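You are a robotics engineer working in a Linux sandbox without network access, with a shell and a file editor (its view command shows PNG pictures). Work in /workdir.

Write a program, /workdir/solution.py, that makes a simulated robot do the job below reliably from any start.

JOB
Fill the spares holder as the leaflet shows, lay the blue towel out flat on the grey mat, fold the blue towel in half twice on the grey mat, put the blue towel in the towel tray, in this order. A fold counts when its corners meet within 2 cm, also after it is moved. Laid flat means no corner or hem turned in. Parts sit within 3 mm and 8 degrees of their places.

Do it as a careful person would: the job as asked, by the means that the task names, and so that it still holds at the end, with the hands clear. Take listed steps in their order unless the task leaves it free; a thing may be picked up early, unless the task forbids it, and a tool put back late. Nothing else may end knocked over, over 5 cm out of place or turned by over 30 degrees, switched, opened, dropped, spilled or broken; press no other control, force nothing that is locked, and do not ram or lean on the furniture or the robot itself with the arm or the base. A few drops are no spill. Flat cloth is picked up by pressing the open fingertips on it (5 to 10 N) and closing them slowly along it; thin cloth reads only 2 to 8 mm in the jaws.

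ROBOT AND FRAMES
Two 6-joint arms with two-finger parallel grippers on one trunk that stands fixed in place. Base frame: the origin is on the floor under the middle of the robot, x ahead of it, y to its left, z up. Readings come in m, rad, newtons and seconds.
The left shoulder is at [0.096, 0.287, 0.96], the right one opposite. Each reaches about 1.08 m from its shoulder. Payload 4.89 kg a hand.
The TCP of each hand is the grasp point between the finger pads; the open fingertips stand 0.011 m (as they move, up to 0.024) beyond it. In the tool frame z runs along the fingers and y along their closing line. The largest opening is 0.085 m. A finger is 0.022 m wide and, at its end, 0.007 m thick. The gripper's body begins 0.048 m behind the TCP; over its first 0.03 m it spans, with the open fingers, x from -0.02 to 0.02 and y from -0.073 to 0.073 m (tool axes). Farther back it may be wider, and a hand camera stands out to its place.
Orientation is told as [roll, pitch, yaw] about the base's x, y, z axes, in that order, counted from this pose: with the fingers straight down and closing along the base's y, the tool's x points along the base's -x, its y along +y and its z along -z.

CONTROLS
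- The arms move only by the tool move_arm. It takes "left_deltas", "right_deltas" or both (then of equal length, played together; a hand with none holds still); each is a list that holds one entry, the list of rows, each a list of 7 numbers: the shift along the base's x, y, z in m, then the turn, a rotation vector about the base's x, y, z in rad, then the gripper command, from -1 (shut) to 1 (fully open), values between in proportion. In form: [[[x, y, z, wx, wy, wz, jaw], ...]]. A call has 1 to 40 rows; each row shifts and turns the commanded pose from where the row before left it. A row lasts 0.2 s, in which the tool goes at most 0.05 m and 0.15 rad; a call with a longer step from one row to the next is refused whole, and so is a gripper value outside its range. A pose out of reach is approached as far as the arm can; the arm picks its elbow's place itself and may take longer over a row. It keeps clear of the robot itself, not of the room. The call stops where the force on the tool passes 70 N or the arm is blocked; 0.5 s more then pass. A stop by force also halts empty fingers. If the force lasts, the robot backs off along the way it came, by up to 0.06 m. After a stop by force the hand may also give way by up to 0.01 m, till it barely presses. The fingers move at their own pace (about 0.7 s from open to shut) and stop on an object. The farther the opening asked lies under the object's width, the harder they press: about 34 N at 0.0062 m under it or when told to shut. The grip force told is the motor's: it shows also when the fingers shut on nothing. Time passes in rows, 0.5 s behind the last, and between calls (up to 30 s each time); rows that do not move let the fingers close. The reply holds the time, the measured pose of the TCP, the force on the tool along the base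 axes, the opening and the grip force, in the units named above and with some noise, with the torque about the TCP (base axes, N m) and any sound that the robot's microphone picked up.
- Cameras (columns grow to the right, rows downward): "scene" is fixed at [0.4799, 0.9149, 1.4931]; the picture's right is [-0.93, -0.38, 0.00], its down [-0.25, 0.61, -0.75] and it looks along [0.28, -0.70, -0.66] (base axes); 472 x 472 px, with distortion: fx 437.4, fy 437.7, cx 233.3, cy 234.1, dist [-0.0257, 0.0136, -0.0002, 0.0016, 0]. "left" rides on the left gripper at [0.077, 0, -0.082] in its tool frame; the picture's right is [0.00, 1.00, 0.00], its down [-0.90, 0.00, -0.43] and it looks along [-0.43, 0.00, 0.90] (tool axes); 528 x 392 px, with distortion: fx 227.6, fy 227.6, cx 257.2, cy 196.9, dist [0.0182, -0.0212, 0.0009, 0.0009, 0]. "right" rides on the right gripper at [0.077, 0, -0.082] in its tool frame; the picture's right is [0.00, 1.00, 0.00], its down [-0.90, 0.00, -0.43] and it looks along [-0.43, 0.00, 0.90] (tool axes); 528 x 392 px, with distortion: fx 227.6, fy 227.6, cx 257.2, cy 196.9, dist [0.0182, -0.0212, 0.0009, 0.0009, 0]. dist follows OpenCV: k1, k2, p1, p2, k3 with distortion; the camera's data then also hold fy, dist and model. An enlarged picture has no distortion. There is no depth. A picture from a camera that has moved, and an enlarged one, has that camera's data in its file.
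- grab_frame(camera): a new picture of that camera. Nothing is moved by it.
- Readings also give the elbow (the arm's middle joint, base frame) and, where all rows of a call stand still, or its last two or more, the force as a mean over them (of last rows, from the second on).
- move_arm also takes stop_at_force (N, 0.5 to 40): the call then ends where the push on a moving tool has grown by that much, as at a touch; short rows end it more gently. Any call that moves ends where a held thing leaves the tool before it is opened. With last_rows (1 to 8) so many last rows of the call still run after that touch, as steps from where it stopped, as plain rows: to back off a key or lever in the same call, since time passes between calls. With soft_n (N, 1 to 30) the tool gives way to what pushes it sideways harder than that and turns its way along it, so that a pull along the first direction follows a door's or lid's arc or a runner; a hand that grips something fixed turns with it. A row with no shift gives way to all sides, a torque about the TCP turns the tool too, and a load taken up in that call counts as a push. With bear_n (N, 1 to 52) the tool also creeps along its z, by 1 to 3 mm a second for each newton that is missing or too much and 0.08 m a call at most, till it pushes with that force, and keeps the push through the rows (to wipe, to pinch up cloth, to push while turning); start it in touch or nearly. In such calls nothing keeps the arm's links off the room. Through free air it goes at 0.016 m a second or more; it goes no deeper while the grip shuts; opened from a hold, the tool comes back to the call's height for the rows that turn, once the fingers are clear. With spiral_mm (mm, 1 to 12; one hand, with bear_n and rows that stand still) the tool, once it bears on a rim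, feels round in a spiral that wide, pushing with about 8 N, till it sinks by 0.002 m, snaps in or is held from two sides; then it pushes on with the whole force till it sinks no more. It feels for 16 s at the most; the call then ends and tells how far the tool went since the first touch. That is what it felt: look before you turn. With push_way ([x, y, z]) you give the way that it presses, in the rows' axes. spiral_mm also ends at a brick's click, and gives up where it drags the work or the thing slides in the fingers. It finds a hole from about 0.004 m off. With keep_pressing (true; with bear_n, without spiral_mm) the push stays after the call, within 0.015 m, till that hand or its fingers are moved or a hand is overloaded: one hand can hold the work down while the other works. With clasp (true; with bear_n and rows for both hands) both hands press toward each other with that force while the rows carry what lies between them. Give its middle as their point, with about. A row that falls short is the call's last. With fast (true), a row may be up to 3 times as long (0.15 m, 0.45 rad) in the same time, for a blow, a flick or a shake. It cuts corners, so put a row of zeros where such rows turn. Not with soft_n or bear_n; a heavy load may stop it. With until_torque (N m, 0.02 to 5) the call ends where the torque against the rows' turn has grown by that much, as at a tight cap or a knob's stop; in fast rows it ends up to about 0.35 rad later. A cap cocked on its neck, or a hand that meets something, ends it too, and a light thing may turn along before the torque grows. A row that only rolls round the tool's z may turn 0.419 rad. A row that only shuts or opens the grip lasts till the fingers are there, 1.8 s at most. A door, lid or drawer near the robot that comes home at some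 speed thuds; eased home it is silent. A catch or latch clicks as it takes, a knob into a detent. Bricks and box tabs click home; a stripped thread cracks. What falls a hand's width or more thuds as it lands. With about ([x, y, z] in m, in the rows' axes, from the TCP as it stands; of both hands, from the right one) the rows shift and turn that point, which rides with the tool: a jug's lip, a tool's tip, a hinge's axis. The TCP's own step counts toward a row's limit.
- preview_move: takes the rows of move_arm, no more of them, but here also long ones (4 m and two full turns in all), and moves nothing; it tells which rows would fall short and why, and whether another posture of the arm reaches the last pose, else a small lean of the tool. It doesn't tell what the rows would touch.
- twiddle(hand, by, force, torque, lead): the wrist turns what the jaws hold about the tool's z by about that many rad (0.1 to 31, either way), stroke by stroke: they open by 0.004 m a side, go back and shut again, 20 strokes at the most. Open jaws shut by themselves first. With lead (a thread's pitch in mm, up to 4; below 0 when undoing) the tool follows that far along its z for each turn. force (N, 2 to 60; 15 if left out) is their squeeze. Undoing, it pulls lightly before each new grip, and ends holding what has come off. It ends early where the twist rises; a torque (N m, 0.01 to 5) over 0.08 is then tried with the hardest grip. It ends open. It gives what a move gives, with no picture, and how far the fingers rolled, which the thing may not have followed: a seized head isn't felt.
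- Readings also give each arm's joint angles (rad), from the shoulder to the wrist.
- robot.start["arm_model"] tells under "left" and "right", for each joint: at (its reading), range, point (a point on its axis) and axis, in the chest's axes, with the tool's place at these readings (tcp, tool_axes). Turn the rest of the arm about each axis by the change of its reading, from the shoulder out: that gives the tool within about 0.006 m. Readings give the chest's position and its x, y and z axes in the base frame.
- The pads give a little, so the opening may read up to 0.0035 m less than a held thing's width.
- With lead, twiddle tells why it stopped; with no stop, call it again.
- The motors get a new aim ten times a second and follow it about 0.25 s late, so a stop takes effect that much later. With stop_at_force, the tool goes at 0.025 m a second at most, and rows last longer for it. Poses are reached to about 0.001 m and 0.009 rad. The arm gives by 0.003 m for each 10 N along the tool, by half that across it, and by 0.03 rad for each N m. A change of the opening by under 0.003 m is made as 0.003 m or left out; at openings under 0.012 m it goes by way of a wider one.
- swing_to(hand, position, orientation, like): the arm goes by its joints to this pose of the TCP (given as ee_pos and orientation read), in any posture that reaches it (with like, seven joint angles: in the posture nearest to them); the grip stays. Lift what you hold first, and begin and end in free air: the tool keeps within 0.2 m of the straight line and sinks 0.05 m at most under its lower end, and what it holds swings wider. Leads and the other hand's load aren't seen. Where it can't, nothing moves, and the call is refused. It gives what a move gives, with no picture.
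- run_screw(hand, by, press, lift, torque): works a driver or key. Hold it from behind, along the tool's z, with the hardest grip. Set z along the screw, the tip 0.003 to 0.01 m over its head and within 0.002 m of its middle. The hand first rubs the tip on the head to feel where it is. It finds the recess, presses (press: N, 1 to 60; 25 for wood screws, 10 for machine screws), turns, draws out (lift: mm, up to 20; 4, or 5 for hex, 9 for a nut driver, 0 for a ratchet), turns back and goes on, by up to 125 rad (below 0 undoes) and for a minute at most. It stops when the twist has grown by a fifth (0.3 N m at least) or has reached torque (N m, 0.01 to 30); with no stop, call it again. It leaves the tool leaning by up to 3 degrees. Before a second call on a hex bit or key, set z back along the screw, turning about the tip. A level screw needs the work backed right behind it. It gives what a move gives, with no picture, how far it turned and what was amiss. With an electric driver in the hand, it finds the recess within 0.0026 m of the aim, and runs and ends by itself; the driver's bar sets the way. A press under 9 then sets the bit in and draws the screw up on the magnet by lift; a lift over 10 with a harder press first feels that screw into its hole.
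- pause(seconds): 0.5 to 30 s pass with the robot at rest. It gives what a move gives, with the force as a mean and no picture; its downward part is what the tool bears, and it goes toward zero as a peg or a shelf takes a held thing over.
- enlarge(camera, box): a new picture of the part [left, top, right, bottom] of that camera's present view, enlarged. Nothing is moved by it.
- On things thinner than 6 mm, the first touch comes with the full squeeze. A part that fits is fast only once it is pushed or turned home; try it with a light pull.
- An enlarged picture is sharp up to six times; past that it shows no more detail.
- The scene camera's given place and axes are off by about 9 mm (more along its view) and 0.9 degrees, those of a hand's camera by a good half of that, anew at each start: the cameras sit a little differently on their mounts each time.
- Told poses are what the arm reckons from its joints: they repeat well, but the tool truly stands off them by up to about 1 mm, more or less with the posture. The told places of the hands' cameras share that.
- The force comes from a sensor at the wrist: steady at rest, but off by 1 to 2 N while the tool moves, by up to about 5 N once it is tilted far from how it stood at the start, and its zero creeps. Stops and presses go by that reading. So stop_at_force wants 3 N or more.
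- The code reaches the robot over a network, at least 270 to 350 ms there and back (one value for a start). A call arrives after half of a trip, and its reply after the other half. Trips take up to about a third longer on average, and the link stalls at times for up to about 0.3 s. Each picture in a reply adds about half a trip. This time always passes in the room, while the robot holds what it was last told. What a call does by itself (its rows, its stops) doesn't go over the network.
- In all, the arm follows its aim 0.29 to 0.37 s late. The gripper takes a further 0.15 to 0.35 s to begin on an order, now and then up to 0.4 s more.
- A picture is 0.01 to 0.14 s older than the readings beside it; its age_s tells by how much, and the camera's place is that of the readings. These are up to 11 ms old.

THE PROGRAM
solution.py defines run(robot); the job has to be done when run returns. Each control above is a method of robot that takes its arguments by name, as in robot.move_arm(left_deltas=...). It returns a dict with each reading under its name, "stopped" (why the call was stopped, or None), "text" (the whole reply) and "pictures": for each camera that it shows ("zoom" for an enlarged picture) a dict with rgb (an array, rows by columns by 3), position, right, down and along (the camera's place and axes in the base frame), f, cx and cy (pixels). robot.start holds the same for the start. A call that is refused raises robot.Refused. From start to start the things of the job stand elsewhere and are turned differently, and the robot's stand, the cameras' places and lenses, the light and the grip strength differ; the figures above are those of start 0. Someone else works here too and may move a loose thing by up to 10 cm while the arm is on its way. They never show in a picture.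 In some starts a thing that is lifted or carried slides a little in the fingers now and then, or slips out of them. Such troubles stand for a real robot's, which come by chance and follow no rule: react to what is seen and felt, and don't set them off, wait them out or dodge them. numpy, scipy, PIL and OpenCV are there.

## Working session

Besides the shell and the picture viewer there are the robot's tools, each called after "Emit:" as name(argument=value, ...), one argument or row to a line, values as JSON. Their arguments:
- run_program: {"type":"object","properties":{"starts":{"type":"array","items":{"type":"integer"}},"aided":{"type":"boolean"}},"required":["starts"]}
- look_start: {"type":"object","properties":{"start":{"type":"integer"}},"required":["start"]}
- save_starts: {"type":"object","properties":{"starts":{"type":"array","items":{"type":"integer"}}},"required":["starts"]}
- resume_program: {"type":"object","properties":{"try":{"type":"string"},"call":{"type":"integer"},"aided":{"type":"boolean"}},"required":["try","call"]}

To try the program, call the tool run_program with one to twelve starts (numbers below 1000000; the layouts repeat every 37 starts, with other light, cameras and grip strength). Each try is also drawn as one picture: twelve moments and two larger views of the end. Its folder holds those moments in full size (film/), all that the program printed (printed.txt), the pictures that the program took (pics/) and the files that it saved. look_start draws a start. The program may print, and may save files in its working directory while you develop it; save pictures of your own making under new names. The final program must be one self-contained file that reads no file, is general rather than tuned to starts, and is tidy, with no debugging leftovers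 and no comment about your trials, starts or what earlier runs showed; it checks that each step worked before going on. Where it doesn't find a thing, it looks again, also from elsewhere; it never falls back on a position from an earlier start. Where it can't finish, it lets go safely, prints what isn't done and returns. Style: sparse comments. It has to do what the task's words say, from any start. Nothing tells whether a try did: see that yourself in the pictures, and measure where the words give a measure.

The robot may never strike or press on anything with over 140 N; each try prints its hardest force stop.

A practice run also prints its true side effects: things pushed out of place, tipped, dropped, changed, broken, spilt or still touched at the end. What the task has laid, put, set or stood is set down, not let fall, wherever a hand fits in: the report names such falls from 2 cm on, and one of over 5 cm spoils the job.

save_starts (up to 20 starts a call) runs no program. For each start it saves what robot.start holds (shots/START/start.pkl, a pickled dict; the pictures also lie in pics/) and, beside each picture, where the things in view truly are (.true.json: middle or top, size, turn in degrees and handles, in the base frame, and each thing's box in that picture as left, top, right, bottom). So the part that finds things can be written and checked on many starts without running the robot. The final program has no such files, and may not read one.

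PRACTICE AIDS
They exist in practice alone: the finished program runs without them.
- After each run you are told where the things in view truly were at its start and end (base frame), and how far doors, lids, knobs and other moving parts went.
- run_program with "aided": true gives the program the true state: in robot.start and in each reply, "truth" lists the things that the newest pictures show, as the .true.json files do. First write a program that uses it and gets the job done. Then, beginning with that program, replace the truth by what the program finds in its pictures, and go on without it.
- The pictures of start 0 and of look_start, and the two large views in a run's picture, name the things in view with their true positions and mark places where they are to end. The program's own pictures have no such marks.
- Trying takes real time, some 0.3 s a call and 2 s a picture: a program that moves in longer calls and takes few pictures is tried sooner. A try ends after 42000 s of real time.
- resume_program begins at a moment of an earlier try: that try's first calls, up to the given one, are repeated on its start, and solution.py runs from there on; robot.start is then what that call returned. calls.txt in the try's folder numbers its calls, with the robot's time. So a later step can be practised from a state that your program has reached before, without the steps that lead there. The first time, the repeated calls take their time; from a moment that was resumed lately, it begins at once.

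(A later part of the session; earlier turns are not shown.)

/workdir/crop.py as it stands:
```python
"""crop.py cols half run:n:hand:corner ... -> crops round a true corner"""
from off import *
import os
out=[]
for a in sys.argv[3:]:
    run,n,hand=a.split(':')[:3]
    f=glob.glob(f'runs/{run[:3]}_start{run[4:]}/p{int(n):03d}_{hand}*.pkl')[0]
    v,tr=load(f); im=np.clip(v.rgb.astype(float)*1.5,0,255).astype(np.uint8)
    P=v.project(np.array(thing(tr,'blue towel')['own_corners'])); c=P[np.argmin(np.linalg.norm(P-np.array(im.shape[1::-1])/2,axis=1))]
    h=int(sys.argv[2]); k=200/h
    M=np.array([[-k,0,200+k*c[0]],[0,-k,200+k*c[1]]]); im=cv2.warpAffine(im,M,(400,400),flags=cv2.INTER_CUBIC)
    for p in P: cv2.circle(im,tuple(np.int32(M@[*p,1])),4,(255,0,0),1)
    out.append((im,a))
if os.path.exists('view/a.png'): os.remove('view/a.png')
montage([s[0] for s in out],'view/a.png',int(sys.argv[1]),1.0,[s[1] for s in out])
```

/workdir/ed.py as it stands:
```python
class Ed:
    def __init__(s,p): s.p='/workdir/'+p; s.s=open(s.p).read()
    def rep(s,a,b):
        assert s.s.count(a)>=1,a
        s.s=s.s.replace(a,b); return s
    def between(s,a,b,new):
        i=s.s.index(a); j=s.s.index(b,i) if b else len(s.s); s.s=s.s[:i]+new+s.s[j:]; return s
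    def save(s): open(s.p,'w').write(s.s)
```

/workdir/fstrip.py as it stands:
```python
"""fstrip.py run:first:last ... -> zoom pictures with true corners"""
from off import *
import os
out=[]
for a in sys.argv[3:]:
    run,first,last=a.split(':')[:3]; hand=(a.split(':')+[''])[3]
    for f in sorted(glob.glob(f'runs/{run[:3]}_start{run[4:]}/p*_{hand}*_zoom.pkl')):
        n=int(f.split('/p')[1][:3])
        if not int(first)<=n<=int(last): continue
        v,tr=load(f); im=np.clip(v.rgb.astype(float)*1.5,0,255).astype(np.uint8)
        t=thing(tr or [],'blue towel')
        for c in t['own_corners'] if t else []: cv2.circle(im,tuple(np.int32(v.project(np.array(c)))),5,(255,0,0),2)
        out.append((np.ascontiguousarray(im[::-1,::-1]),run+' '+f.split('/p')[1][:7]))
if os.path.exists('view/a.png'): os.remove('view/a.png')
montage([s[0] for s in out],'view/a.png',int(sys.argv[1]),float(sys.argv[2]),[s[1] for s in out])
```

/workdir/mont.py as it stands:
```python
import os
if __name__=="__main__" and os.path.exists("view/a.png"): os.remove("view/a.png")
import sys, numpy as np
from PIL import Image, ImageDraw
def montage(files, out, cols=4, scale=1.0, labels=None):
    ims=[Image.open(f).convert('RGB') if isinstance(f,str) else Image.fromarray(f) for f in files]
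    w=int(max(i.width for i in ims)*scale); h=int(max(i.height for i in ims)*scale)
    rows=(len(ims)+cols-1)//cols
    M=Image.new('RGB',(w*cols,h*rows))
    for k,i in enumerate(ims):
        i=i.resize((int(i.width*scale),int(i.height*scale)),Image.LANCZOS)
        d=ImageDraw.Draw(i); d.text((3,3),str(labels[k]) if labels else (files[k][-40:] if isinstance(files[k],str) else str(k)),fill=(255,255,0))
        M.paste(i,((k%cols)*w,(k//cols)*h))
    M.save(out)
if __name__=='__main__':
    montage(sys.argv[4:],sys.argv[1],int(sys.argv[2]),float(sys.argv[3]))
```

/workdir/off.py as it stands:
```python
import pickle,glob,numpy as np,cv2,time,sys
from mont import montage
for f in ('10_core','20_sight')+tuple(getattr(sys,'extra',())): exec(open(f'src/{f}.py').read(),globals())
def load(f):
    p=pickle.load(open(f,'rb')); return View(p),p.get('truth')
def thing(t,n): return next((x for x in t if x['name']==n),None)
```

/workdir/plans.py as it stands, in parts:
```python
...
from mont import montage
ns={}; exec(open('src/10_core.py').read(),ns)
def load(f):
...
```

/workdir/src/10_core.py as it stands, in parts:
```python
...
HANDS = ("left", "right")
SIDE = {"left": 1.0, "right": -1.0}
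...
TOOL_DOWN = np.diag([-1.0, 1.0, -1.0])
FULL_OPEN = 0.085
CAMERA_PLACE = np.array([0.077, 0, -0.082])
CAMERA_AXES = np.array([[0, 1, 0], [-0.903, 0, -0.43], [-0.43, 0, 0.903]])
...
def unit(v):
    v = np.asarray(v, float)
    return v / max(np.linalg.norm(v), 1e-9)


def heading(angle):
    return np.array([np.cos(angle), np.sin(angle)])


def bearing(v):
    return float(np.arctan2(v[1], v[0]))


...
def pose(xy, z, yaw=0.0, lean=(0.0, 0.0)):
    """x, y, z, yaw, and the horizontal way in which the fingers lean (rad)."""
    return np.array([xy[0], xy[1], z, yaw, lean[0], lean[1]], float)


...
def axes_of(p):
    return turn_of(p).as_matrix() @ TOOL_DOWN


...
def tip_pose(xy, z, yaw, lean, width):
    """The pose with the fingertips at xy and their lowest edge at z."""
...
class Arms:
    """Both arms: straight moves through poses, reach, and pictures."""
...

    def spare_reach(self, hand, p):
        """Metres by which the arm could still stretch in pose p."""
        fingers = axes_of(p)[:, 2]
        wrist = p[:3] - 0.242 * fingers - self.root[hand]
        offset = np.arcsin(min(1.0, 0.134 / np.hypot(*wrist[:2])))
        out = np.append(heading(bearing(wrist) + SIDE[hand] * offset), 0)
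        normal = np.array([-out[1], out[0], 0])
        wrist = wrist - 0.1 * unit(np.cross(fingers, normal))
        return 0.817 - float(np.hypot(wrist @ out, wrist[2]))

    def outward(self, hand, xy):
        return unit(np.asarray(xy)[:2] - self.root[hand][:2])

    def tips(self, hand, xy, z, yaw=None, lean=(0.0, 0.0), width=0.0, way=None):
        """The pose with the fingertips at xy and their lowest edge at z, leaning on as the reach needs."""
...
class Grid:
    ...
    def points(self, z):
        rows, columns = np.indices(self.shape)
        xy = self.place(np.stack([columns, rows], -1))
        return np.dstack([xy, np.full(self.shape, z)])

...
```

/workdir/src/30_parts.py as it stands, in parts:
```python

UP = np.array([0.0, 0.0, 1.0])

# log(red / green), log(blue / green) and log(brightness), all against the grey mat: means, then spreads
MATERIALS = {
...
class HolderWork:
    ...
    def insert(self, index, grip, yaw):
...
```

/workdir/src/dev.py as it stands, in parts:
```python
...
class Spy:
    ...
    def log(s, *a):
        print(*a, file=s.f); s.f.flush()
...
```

View /workdir/view/a.png

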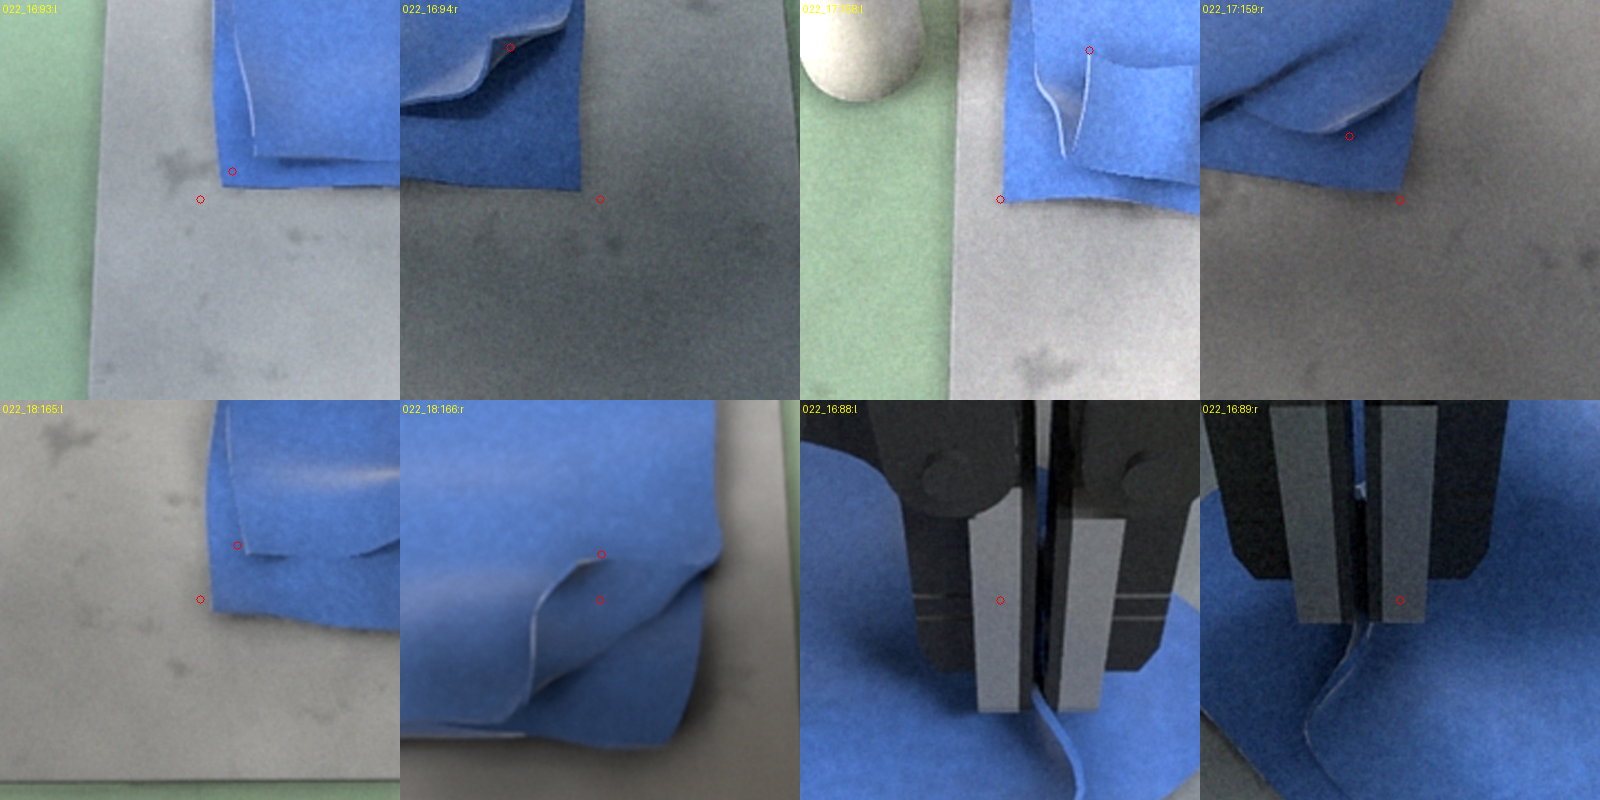

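```bash
cd /workdir && for r in runs/021_*; do echo $r; grep -h -E "^# (trial|film held|film wiped|res)" $r/log.txt | sed -E 's/^# //; s/film //; s/ w / w/g; s/([lr]) [0-9]+ /\1 /g; s/side -?[0-9]+ //g' | paste - - - - - | cut -c1-250; done | head -70
```

```text
runs/021_start1
trial near 0.026 0.03 high z0 [6, 1]	held l w0.0 out -3 up -2 z 15 | r w2.8 out 6 up -2 z 13	wiped l w15.7 out -5 up -2 z -0 | r w16.0 out -7 up -2 z -0	res out -8 z 12 | out -8 z 1	res2 out -4 z 9 | out -8 z 1
trial far 0.036 0.12 wipe z0 [4, 9]	held l w2.0 out -0 up -0 z 20 | r w2.0 out 3 up 6 z 27	wiped l w16.0 out -23 up -4 z 1 | r w16.0 out 4 up -7 z 1	res out -18 z 1 | out 4 z 1	res2 out -6 z 2 | out 5 z 1
trial near 0.036 0.07 low z0 [9, 1]	held l w2.0 out 1 up 10 z 28 | r w2.5 out 0 up -0 z 16	wiped l w16.0 out -26 up 3 z 6 | r w15.7 out -24 up -2 z 1	res out -14 z 6 | out -4 z 1	res2 out -8 z 9 | out -4 z 1
trial far 0.026 0.07 low z0 [4, 1]	held l w2.0 out 0 up 6 z 24 | r w2.0 out 1 up -3 z 15	wiped l w16.0 out -10 up -5 z 1 | r w16.0 out -9 up -7 z 1	res out 3 z 1 | out -0 z 1	res2 out 8 z 3 | out 1 z 1
runs/021_start10
trial near 0.036 0.12 low z0 [4, 1]	held l w1.2 out 1 up 3 z 23 | r w2.0 out 0 up 1 z 19	wiped l w16.4 out -2 up -2 z 1 | r w16.0 out -41 up -2 z 1	res out 11 z 2 | out -29 z 1	res2 out 11 z 2 | out -30 z 1
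trial far 0.026 0.03 wipe z0 [10, 1]	held l w2.0 out 1 up 9 z 25 | r w0.0 out 25 up -16 z 1	wiped l w16.0 out -8 up -3 z 0 | r w16.0 out -5 up -2 z 1	res out -3 z 1 | out 0 z 1	res2 out -2 z 1 | out -1 z 1
trial near 0.026 0.07 high z0 [5, 1]	held l w1.2 out 0 up -1 z 19 | r w2.3 out 2 up -6 z 12	wiped l w16.4 out -4 up -1 z 0 | r w16.4 out -6 up -0 z 1	res out -6 z 8 | out 12 z 1	res2 out -3 z 8 | out 13 z 1
trial far 0.036 0.07 wipe z0 [1, 1]	held l w2.3 out 1 up -3 z 14 | r w2.0 out 1 up 0 z 16	wiped l w16.4 out -18 up -2 z 1 | r w16.0 out -9 up -3 z 1	res out -14 z 1 | out -4 z 1	res2 out -14 z 1 | out -1 z 1
runs/021_start11
trial near 0.036 0.12 wipe z0 [13, 7]	held l w2.5 out 2 up 13 z 32 | r w2.0 out 1 up 4 z 24	wiped l w15.5 out -14 up -1 z 1 | r w15.5 out 1 up -1 z 1	res out -9 z 9 | out 5 z 5	res2 out -9 z 8 | out 5 z 5
trial far 0.036 0.12 low z0 [15, 4]	held l w1.5 out 1 up 14 z 33 | r w2.5 out 1 up 3 z 23	wiped l w15.5 out -3 up 1 z 8 | r w16.5 out -9 up -5 z 1	res out 10 z 9 | out 4 z 3	res2 out 2 z 8 | out 30 z 1
trial near 0.026 0.03 high z0 [17, 3]	held l w2.7 out 1 up 17 z 32 | r w2.0 out 1 up -1 z 15	wiped l w16.0 out 0 up 6 z 8 | r w16.0 out -1 up -1 z 1	res out 6 z 9 | out 3 z 2	res2 out 12 z 8 | out 4 z 4
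trial far 0.036 0.12 low z0 [9, 2]	held l w1.5 out 0 up 10 z 22 | r w2.5 out 2 up -7 z 14	wiped l w15.5 out -6 up -6 z 4 | r w16.5 out -8 up -6 z 1	res out 6 z 3 | out 5 z 1	res2 out -2 z 3 | out 32 z -2
runs/021_start12
trial near 0.036 0.03 low z0 [12, 1]	held l w2.4 out 1 up 13 z 28 | r w2.0 out 0 up 4 z 19	wiped l w16.5 out -9 up -2 z 1 | r w16.1 out -10 up -2 z 1	res out 10 z 4 | out 5 z 1	res2 out 11 z 2 | out 5 z 1
trial far 0.036 0.12 wipe z0 [7, 1]	held l w1.5 out 0 up 4 z 25 | r w1.5 out 0 up -3 z 17	wiped l w15.6 out -7 up -7 z 1 | r w15.6 out -20 up -4 z 1	res out -1 z 3 | out -17 z 1	res2 out -1 z 4 | out -12 z 1
trial near 0.036 0.07 low z0 [2, 1]	held l w2.4 out -1 up -3 z 16 | r w2.0 out -0 up 0 z 17	wiped l w16.7 out -25 up -2 z 1 | r w16.1 out -20 up -2 z 1	res out -11 z 1 | out -5 z 1	res2 out -11 z 1 | out -3 z 1
trial far 0.036 0.07 low z0 [4, 1]	held l w1.5 out 0 up 7 z 26 | r w2.0 out 1 up -2 z 16	wiped l w15.6 out -13 up -6 z 3 | r w16.1 out -18 up -5 z 1	res out -2 z 10 | out -5 z 1	res2 out -1 z 8 | out -5 z 1
runs/021_start2
trial near 0.036 0.03 wipe z0 [3, 1]	held l w2.4 out 0 up 11 z 27 | r w2.4 out -0 up 7 z 24	wiped l w16.3 out -10 up -1 z 1 | r w16.3 out -15 up -1 z 1	res out -5 z 5 | out -3 z 5	res2 out -3 z 4 | out -1 z 4
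trial far 0.036 0.12 wipe z0 [13, 2]	held l w1.9 out -0 up 3 z 23 | r w0.0 out 19 up -7 z 12	wiped l w16.1 out -7 up 5 z 10 | r w16.1 out -14 up -1 z 2	res out 7 z 17 | out -11 z 7	res2 out 46 z 47 | out -7 z 5
trial near 0.026 0.12 low z0 [4, 1]	held l w1.7 out -0 up 2 z 21 | r w2.4 out 3 up -6 z 13	wiped l w15.6 out -12 up -2 z 1 | r w16.3 out -32 up -2 z 1	res out 0 z 8 | out -10 z 1	res2 out 1 z 8 | out -10 z 1
trial far 0.026 0.07 high z0 [16, 5]	held l w1.9 out 1 up 9 z 29 | r w1.9 out -1 up 10 z 29	wiped l w15.6 out 2 up 6 z 12 | r w15.6 out 0 up -2 z 2	res out 4 z 18 | out 0 z 6	res2 out 4 z 17 | out 2 z 6
runs/021_start3
trial near 0.036 0.12 high z0 [13, 5]	held l w3.2 out 1 up 19 z 38 | r w1.6 out -0 up 3 z 22	wiped l w16.1 out 2 up 16 z 18 | r w16.3 out 3 up -1 z 1	res out -3 z 19 | out -6 z 1	res2 out 6 z 14 | out -2 z 4
trial far 0.026 0.07 wipe z0 [1, 10]	held l w0.0 out 11 up -18 z 1 | r w1.6 out -0 up -0 z 17	wiped l w16.1 out -12 up -4 z 1 | r w15.6 out -6 up 4 z 8	res out -4 z 1 | out 4 z 14	res2 out -2 z 1 | out 5 z 16
trial near 0.026 0.07 wipe z0 [14, 4]	held l w3.7 out 1 up 17 z 34 | r w1.6 out 1 up 3 z 19	wiped l w15.6 out 0 up 0 z 2 | r w16.3 out -6 up -1 z 1	res out 5 z 6 | out -1 z 2	res2 out 5 z 6 | out -1 z 2
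trial far 0.026 0.12 wipe z0 [1, 16]	held l w0.0 out 16 up -19 z 1 | r w2.1 out 1 up 14 z 35	wiped l w16.1 out -6 up -4 z 1 | r w16.1 out -2 up 2 z 6	res out -1 z 1 | out 2 z 13	res2 out 1 z 1 | out 6 z 14
runs/021_start4
trial near 0.036 0.07 low z0 [1, 1]	held l w2.0 out 0 up 1 z 18 | r w2.4 out 1 up 6 z 25	wiped l w16.0 out -22 up 0 z 3 | r w16.4 out -4 up 1 z 4	res out -11 z 3 | out 15 z 7	res2 out 0 z 1 | out 10 z 7
trial far 0.036 0.03 high z0 [18, 1]	held l w3.2 out -14 up -1 z 14 | r w2.0 out 1 up 6 z 21	wiped l w16.4 out -21 up 2 z 5 | r w16.0 out 6 up 6 z 9	res out 6 z 8 | out 5 z 1	res2 out 20 z 2 | out 5 z 1
trial near 0.036 0.03 low z0 [1, 5]	held l w2.4 out 1 up 13 z 28 | r w2.0 out 1 up 5 z 20	wiped l w16.4 out 2 up 6 z 9 | r w16.0 out -10 up 0 z 3	res out 14 z 10 | out 11 z 7	res2 out 14 z 9 | out 10 z 7
trial far 0.036 0.12 wipe z0 [2, 1]	held l w2.4 out -13 up -1 z 17 | r w1.6 out 1 up -1 z 17	wiped l w16.4 out -25 up 2 z 6 | r w15.6 out -11 up -2 z 1	res out 0 z 5 | out -6 z 1	res2 out 1 z 5 | out -5 z 1
runs/021_start5
trial near 0.036 0.07 wipe z0 [1, 1]	held l w2.0 out -0 up 1 z 17 | r w2.5 out 0 up 7 z 23	wiped l w16.0 out -15 up -2 z 0 | r w16.5 out -21 up 3 z 5	res out -11 z 1 | out -7 z 7	res2 out -12 z 1 | out -1 z 6
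trial far 0.026 0.12 high z0 [1, 5]	held l w2.5 out 0 up -2 z 17 | r w1.7 out 0 up 1 z 24	wiped l w16.5 out -21 up -3 z 1 | r w15.7 out -4 up -4 z 1	res out -20 z 1 | out -3 z 6	res2 out 4 z 29 | out -2 z 7
trial near 0.036 0.12 wipe z0 [3, 1]	held l w2.0 out 0 up -0 z 18 | r w2.5 out 1 up 7 z 26	wiped l w16.0 out -3 up -2 z 0 | r w15.7 out -15 up -1 z 1	res out 12 z 1 | out -2 z 5	res2 out 17 z 1 | out -2 z 5
trial far 0.036 0.12 wipe z0 [1, 7]	held l w2.5 out 0 up -2 z 16 | r w2.0 out -0 up 2 z 25	wiped l w16.5 out -26 up -3 z 1 | r w16.0 out -25 up -4 z 2	res out -4 z 1 | out -22 z 2	res2 out -5 z 1 | out -17 z 2
runs/021_start6
trial near 0.036 0.03 high z0 [1, 1]	held l w2.5 out 0 up 0 z 15 | r w2.5 out 0 up 1 z 16	wiped l w16.5 out -1 up -1 z 1 | r w15.5 out 10 up -1 z 1	res out -11 z 1 | out 1 z 1	res2 out -6 z 1 | out 1 z 1
trial far 0.036 0.12 high z0 [24, 13]	held l w2.0 out 1 up 19 z 40 | r w1.5 out 1 up 11 z 32	wiped l w16.0 out 7 up 12 z 17 | r w15.5 out 6 up 12 z 17	res out -4 z 21 | out 1 z 13	res2 out 0 z 19 | out 4 z 12
trial near 0.036 0.03 wipe z0 [1, 1]	held l w2.5 out 1 up 1 z 16 | r w2.0 out -0 up 1 z 17	wiped l w15.5 out -21 up -1 z 1 | r w16.0 out -2 up -1 z 1	res out -16 z 1 | out 3 z 1	res2 out -16 z 1 | out 3 z 1
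trial far 0.036 0.12 high z0 [20, 11]	held l w2.0 out 1 up 10 z 31 | r w2.5 out 1 up 12 z 34	wiped l w16.0 out 7 up 13 z 17 | r w16.5 out 2 up 8 z 13	res out 0 z 12 | out -4 z 10	res2 out 4 z 8 | out 33 z 35
runs/021_start7
trial near 0.026 0.12 high z0 [5, 1]	held l w1.8 out 1 up 3 z 22 | r w2.1 out -0 up -6 z 13	wiped l w15.7 out -6 up -2 z 0 | r w16.1 out -15 up -2 z 0	res out -8 z 5 | out -4 z 1	res2 out -7 z 4 | out -0 z 1
trial far 0.026 0.12 wipe z0 [11, 7]	held l w2.4 out 0 up -4 z 18 | r w1.8 out 1 up 9 z 30	wiped l w16.1 out -11 up -4 z 1 | r w16.1 out -4 up -3 z 1	res out -3 z 3 | out -1 z 7	res2 out 1 z 1 | out -1 z 7
trial near 0.036 0.07 wipe z0 [5, 1]	held l w2.1 out 0 up 11 z 28 | r w2.4 out 1 up -7 z 12	wiped l w16.1 out -10 up -1 z 1 | r w16.4 out -19 up -2 z 0	res out -5 z 7 | out 6 z 1	res2 out -3 z 6 | out 6 z 1
trial far 0.036 0.12 high z0 [1, 6]	held l w2.8 out 0 up -4 z 18 | r w1.8 out 0 up 10 z 31	wiped l w15.7 out 8 up -4 z 1 | r w15.7 out 5 up 1 z 5	res out -2 z 1 | out -7 z 12	res2 out 3 z 1 | out -5 z 10
runs/021_start8
trial near 0.036 0.07 high z0 [1, 1]	held l w2.3 out 0 up 4 z 21 | r w2.3 out 0 up 4 z 21	wiped l w15.5 out 7 up 4 z 6 | r w16.4 out -7 up -2 z 0	res out 2 z 1 | out -16 z 1	res2 out 3 z 1 | out -16 z 1
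trial far 0.026 0.03 high z0 [11, 6]	held l w3.2 out 1 up 9 z 25 | r w0.8 out 25 up -16 z 1	wiped l w16.0 out -2 up 9 z 12 | r w15.5 out -1 up -3 z 1	res out -4 z 14 | out -2 z 1	res2 out 4 z 9 | out -3 z 1
trial near 0.036 0.03 wipe z0 [1, 1]	held l w6.1 out 2 up 4 z 20 | r w2.3 out -0 up 0 z 16	wiped l w16.0 out 6 up 4 z 6 | r w16.4 out -31 up 0 z 2	res out 15 z 1 | out -16 z 1	res2 out 16 z 1 | out -15 z 1
trial far 0.036 0.12 wipe z0 [12, 1]	held l w2.3 out 2 up 10 z 28 | r w2.1 out -1 up -1 z 17	wiped l w16.4 out -6 up -3 z 1 | r w16.0 out -7 up -3 z 1	res out -4 z 8 | out -2 z 1	res2 out 14 z 12 | out -3 z 1
runs/021_start9
trial near 0.036 0.12 low z0 [1, 1]	held l w2.0 out 1 up 6 z 25 | r w2.5 out 1 up 7 z 26	wiped l w16.0 out -7 up -2 z 1 | r w16.5 out -22 up -2 z 1	res out 5 z 4 | out 0 z 2	res2 out 5 z 4 | out 0 z 2
trial far 0.026 0.03 wipe z0 [3, 8]	held l w2.5 out 1 up 2 z 21 | r w1.5 out 0 up 12 z 29	wiped l w16.5 out -5 up -3 z 1 | r w15.5 out -4 up -3 z 1	res out -0 z 4 | out -1 z 6	res2 out 4 z 5 | out -0 z 5
trial near 0.026 0.07 low z0 [4, 1]	held l w0.8 out -1 up 1 z 18 | r w2.5 out 0 up -2 z 17	wiped l w15.5 out -20 up 1 z 4 | r w16.5 out -24 up -2 z 1	res out -4 z 4 | out 11 z 1	res2 out -4 z 4 | out 11 z 1
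trial far 0.036 0.12 wipe z0 [5, 5]	held l w1.5 out 2 up 7 z 26 | r w1.5 out 1 up 9 z 27	wiped l w15.5 out -7 up -3 z 1 | r w15.5 out -10 up -2 z 2	res out -1 z 1 | out -8 z 7	res2 out 1 z 1 | out -7 z 7
```

```bash
cd /workdir
python3 - <<'E'
import re,glob,collections
S=collections.defaultdict(list)
for f in glob.glob('runs/022_*/log.txt'):
    for l in open(f):
        m=re.match(r'# grip \d+ ([\d.]+) (.*)',l)
        if m:
            for h,w,ln in eval(m[2]): S[m[1]].append(w)
for k,v in sorted(S.items()): print(k,len(v),'miss',sum(w<0.0012 for w in v),sorted(round(w*1000,1) for w in v)[:40])
E
for r in runs/022_*; do echo $r $(grep -h -E "^# (length|trouble|span)" $r/log.txt | cut -c3-50 | tr '\n' ';' | cut -c1-150) ; grep -h -E "^# survey.*\|" $r/log.txt | head -1 | cut -c1-170; grep -E "^[0-9]+ move" $r/log.txt | tail -1 | cut -c1-36; done
```

```text
0.026 106 miss 25 [0.0, 0.0, 0.0, 0.0, 0.0, 0.0, 0.0, 0.0, 0.0, 0.0, 0.0, 0.0, 0.0, 0.0, 0.0, 0.0, 0.4, 0.7, 0.7, 0.8, 0.8, 0.9, 1.1, 1.1, 1.1, 1.3, 1.5, 1.5, 1.5, 1.5, 1.6, 1.6, 1.6, 1.6, 1.6, 1.7, 1.7, 1.9, 1.9, 1.9]
0.036 12 miss 4 [0.0, 0.3, 0.7, 1.1, 1.5, 1.5, 1.5, 2.0, 2.0, 2.0, 2.1, 2.3]
0.041 12 miss 1 [0.0, 1.6, 1.6, 2.0, 2.0, 2.0, 2.0, 2.1, 2.3, 2.3, 2.3, 2.9]
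0.043 10 miss 1 [0.0, 1.6, 1.6, 1.6, 2.9, 3.2, 4.3, 5.3, 9.2, 9.9]
0.047 36 miss 2 [1.1, 1.1, 1.5, 1.6, 1.7, 1.7, 1.9, 1.9, 1.9, 2.0, 2.0, 2.1, 2.1, 2.1, 2.3, 2.3, 2.3, 2.3, 2.3, 2.3, 2.4, 2.4, 2.5, 2.8, 2.9, 2.9, 3.1, 3.1, 3.2, 3.2, 3.2, 3.6, 3.9, 4.0, 4.2, 7.2]
0.051 4 miss 0 [2.0, 2.3, 2.3, 2.4]
0.055 7 miss 0 [2.9, 3.2, 3.3, 3.5, 3.5, 3.7, 3.9]
runs/022_start1 length 32 0.3524;span 45 0.3619;span 69 0.2643;span 87 0.2593;span 109 0.2645;span 130 0.2665;trouble end stopped in row 16 (right hand): the ;
# survey 76 share 0.970 truth 0.96 | 8/19 z1 | 3/6 z1 | 0/3 z1 | 17/15 z1 [312 255 312 271] skew -6 mid [12 13] 
174 move_arm wall 1609 t 354.7 | l [
runs/022_start12 length 32 0.3504;span 45 0.3606;trouble 60 the top layer would not be pinched;length 83 0.3419;span 101 0.3392;span 119 0.2404;span 153 0.1905;span 17
# survey 160 share 0.805 truth 0.79 | 15/28 z1 | 18/15 z1 | 10/66 z8 | -3/22 z16 [281 248 235 252] skew -67 mid [-33  -8] 
245 move_arm wall 2470 t 507.3 | l [
runs/022_start16 length 32 0.3527;span 46 0.3735;span 69 0.256;trouble end the towel's corners would not be pic;
# survey 76 share 0.992 truth 0.97 | 7/4 z1 | 5/3 z1 | -2/4 z1 | 7/4 z2 [318 265 313 272] skew -10 mid [8 9] FLAT
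105 move_arm wall 913 t 211.7 | l [0
runs/022_start17 length 32 0.3396;span 43 0.3262;span 61 0.1912;span 88 0.2611;span 108 0.264;span 134 0.2563;
# survey 68 share 0.862 truth 0.85 | 29/65 z5 | 19/15 z1 | 3/3 z7 | 4/2 z1 [304 234 306 267] skew -7 mid [10 23] 
201 move_arm wall 2072 t 411.5 | l [
runs/022_start18 length 32 0.3678;span 45 0.3785;span 68 0.2559;span 98 0.2517;span 120 0.2664;span 141 0.2734;
# survey 75 share 0.937 truth 0.92 | -5/31 z1 | 8/4 z5 | 0/2 z1 | 27/21 z1 [316 256 310 275] skew -13 mid [15 15] 
208 move_arm wall 2022 t 415.6 | l [
runs/022_start20 length 32 0.3768;span 43 0.3608;span 68 0.2724;span 98 0.2536;span 119 0.2721;trouble 137 the towel is no longer where it lay;trouble end the towel's
# survey 75 share 0.945 truth 0.94 | 5/10 z1 | 4/3 z1 | -0/3 z1 | 10/7 z1 [307 258 307 266] skew 3 mid [  7 -10] 
180 move_arm wall 1689 t 356.9 | r [
runs/022_start21 length 32 0.3464;span 46 0.368;span 69 0.2563;span 87 0.2564;span 108 0.2743;span 128 0.2462;trouble end the towel's corners would not be pic;
# survey 76 share 0.966 truth 0.95 | 4/5 z2 | 5/5 z1 | -1/4 z1 | 24/32 z1 [312 260 313 272] skew -17 mid [ 8 11] 
164 move_arm wall 1493 t 328.1 | l [
runs/022_start22 length 32 0.3508;span 44 0.3486;span 63 0.2004;trouble 84 stopped in row 9 (right hand): the he;length 103 0.3085;length 118 0.345;span 131 0.3531;spa
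# survey 159 share 0.804 truth 0.78 | 9/53 z13 | 10/21 z17 | 1/0 z1 | 2/18 z2 [282 229 275 267] skew 15 mid [18 23] 
246 move_arm wall 2550 t 522.8 | l [
runs/022_start23 length 32 0.3518;span 45 0.3624;span 66 0.2285;span 90 0.248;span 109 0.2528;span 130 0.2552;trouble end stopped in row 9 (right hand): the f;
# survey 73 share 0.879 truth 0.85 | 9/56 z1 | -1/3 z5 | 2/2 z1 | 15/10 z1 [312 232 293 266] skew -5 mid [12 31] 
174 move_arm wall 1783 t 349.1 | l [
runs/022_start24 length 32 0.366;span 44 0.3645;span 65 0.2206;span 94 0.2146;span 119 0.2076;span 139 0.2584;
# survey 72 share 0.874 truth 0.86 | -9/19 z6 | 8/10 z2 | -3/6 z1 | 8/7 z1 [294 257 286 264] skew -17 mid [15 11] 
206 move_arm wall 2243 t 438.4 | l [
runs/022_start25 length 32 0.3627;span 45 0.3725;span 68 0.2559;span 86 0.2539;span 106 0.2576;span 127 0.2585;
# survey 75 share 0.935 truth 0.92 | 2/39 z1 | 3/5 z1 | 1/3 z1 | 24/24 z1 [310 258 310 273] skew 0 mid [12 16] 
194 move_arm wall 1886 t 401.4 | l [
runs/022_start26 length 32 0.2651;length 47 0.353;span 59 0.3514;span 77 0.2365;span 96 0.2259;span 116 0.2121;span 137 0.2055;
# survey 84 share 0.807 truth 0.8 | 16/11 z1 | 1/6 z1 | 9/10 z12 | 11/47 z3 [269 298 239 269] skew 11 mid [3 7] 
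204 move_arm wall 2191 t 433.5 | l [
```

```bash
cd /workdir && python3 - <<'E'
from ed import Ed
e=Ed('src/10_core.py')
e.between('    def spare_reach(self, hand, p):','    def outward(', '''    def wrist(self, hand, p):
        """The wrist's first joint as seen from the arm's root, and the way in which the arm points."""
        fingers = axes_of(p)[:, 2]
        wrist = p[:3] - 0.242 * fingers - self.root[hand]
        offset = np.arcsin(min(1.0, 0.134 / np.hypot(*wrist[:2])))
        out = np.append(heading(bearing(wrist) + SIDE[hand] * offset), 0)
        return wrist - 0.1 * unit(np.cross(fingers, np.cross(UP, out))), out

    def spare_reach(self, hand, p):
        """Metres by which the arm could still stretch in pose p."""
        wrist, out = self.wrist(hand, p)
        return 0.817 - float(np.hypot(wrist @ out, wrist[2]))

    def balls(self, hand, p, width):
        """Rows of x, y, z and radius that cover the hand and the forearm."""
        wrist, out = self.wrist(hand, p)
        aside = SIDE[hand] * np.cross(UP, out)
        stretch = np.hypot(wrist @ out, wrist[2])
        rise = np.arctan2(wrist[2], wrist @ out) + np.arccos(min((stretch ** 2 + 0.027) / (0.85 * stretch), 1))
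        elbow = 0.425 * (np.cos(rise) * out + np.sin(rise) * UP)
        arm = [*np.linspace(elbow, wrist + 0.127 * aside, 7), *(wrist + k * aside for k in (-0.02, 0.05, 0.15))]
        tool = [(0, 0, -back, 0.047) for back in (0.12, 0.16, 0.2, 0.24, 0.27)] + [(*CAMERA_PLACE, 0.035)]
        tool += [(0, side * (width / 2 + y), z, r) for side in (1, -1) for y, z, r in ((0.003, 0.01, 0.014), (0.012, -0.025, 0.02))]
        tool += [(0, side * (0.035 + width / 6), -0.065, 0.027) for side in (1, -1)]
        tool = np.array(tool)
        return np.r_[np.c_[arm + self.root[hand], [0.053] * len(arm)], np.c_[p[:3] + tool[:, :3] @ axes_of(p).T, tool[:, 3]]]

    def clearance(self, poses, widths):
        a, b = (self.balls(h, poses[h], widths[h]) for h in HANDS)
        return float((np.linalg.norm(a[:, None, :3] - b[:, :3], axis=-1) - a[:, 3:] - b[:, 3]).min())

''').rep('FULL_OPEN = 0.085\n','UP = np.array([0.0, 0.0, 1.0])\nFULL_OPEN = 0.085\n').save()
Ed('src/30_parts.py').rep('UP = np.array([0.0, 0.0, 1.0])\n\n','').save()
E
cat > /tmp/c.py <<'E'
import sys; sys.path.insert(0,'/workdir')
from off import *
A=Arms.__new__(Arms); A.root={'left':np.array([0.06,0.42,0.96]),'right':np.array([0.06,-0.42,0.96])}; A.aim={h:np.zeros(6) for h in HANDS}
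W={'left':0.0,'right':0.0}
def c(l,r,w=W): 
    a,b=A.balls('left',l,w['left']),A.balls('right',r,w['right']); D=np.linalg.norm(a[:,None,:3]-b[:,:3],axis=-1)-a[:,3:]-b[:,3]
    return round(D.min(),3),tuple(int(k) for k in np.unravel_index(np.argmin(D),D.shape))
if __name__=='__main__':
  print(c(pose((0.7534,0.1839),0.7834,0.7,(0.55,-0.2)),pose((0.8438,0.1742),0.793,0,(0,0.1))))
  print(c(pose((0.7764,0.0206),0.831,0.0,(0.55,-0.2)),pose((0.8586,0.0112),0.819,0,(0,0.1))))
  print(c(pose((0.6499,-0.0613),0.7893,-0.78,(0.55,-0.2)),pose((0.6782,-0.0782),0.8028,0,(0,0.1))))
  print('ok cases',c(pose((0.72,0.1),0.79,0.78,(0.55,-0.2)),pose((0.83,0.1),0.78,0,(0,0.1))))
  # one behind the other: left near scoop (yaw +-90), right far pinch
  for y in (-0.2,0,0.22):
    for ly in (1.57,-1.57):
      for ll in ((0.6,0),(0.6,-0.3),(0.8,-0.2)):
        for rl in ((0,0),(-0.15,0),(0,0.2)):
          l=tip_pose((0.75,y),0.75,ly,np.array(ll),0); r=A.tips('right',(0.84,y),0.75,np.pi,np.array(rl))
          print(y,ly,ll,rl,np.round(r[4:],2),c(l,r,{'left':0,'right':0.04}))
E
python3 /tmp/c.py | awk 'NR<=4 || ($2==1.57)' | head -40
```

```text
(np.float64(-0.026), (21, 15))
(np.float64(-0.02), (21, 15))
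(np.float64(-0.032), (10, 15))
ok cases (np.float64(-0.015), (21, 15))
-0.2 1.57 (0.6, 0) (0, 0) [0. 0.] (np.float64(0.039), (12, 7))
-0.2 1.57 (0.6, 0) (-0.15, 0) [-0.15  0.  ] (np.float64(0.067), (21, 10))
-0.2 1.57 (0.6, 0) (0, 0.2) [0.  0.2] (np.float64(0.041), (12, 7))
-0.2 1.57 (0.6, -0.3) (0, 0) [0. 0.] (np.float64(0.05), (21, 10))
-0.2 1.57 (0.6, -0.3) (-0.15, 0) [-0.15  0.  ] (np.float64(0.069), (21, 10))
-0.2 1.57 (0.6, -0.3) (0, 0.2) [0.  0.2] (np.float64(0.057), (21, 21))
-0.2 1.57 (0.8, -0.2) (0, 0) [0. 0.] (np.float64(0.066), (21, 10))
-0.2 1.57 (0.8, -0.2) (-0.15, 0) [-0.15  0.  ] (np.float64(0.074), (18, 18))
-0.2 1.57 (0.8, -0.2) (0, 0.2) [0.  0.2] (np.float64(0.071), (18, 18))
0 1.57 (0.6, 0) (0, 0) [0. 0.] (np.float64(0.04), (12, 7))
0 1.57 (0.6, 0) (-0.15, 0) [-0.1   0.03] (np.float64(0.06), (21, 10))
0 1.57 (0.6, 0) (0, 0.2) [0.  0.2] (np.float64(0.047), (12, 7))
0 1.57 (0.6, -0.3) (0, 0) [0. 0.] (np.float64(0.05), (21, 10))
0 1.57 (0.6, -0.3) (-0.15, 0) [-0.1   0.03] (np.float64(0.063), (21, 10))
0 1.57 (0.6, -0.3) (0, 0.2) [0.  0.2] (np.float64(0.057), (21, 21))
0 1.57 (0.8, -0.2) (0, 0) [0. 0.] (np.float64(0.066), (21, 10))
0 1.57 (0.8, -0.2) (-0.15, 0) [-0.1   0.03] (np.float64(0.073), (18, 18))
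0 1.57 (0.8, -0.2) (0, 0.2) [0.  0.2] (np.float64(0.071), (18, 18))
0.22 1.57 (0.6, 0) (0, 0) [0.32 0.27] (np.float64(0.009), (12, 7))
0.22 1.57 (0.6, 0) (-0.15, 0) [0.27 0.34] (np.float64(0.022), (21, 10))
0.22 1.57 (0.6, 0) (0, 0.2) [0.23 0.39] (np.float64(0.029), (21, 10))
0.22 1.57 (0.6, -0.3) (0, 0) [0.32 0.27] (np.float64(0.024), (15, 7))
0.22 1.57 (0.6, -0.3) (-0.15, 0) [0.27 0.34] (np.float64(0.032), (15, 7))
0.22 1.57 (0.6, -0.3) (0, 0.2) [0.23 0.39] (np.float64(0.037), (15, 7))
0.22 1.57 (0.8, -0.2) (0, 0) [0.32 0.27] (np.float64(0.035), (15, 7))
0.22 1.57 (0.8, -0.2) (-0.15, 0) [0.27 0.34] (np.float64(0.041), (15, 7))
0.22 1.57 (0.8, -0.2) (0, 0.2) [0.23 0.39] (np.float64(0.046), (15, 7))
```

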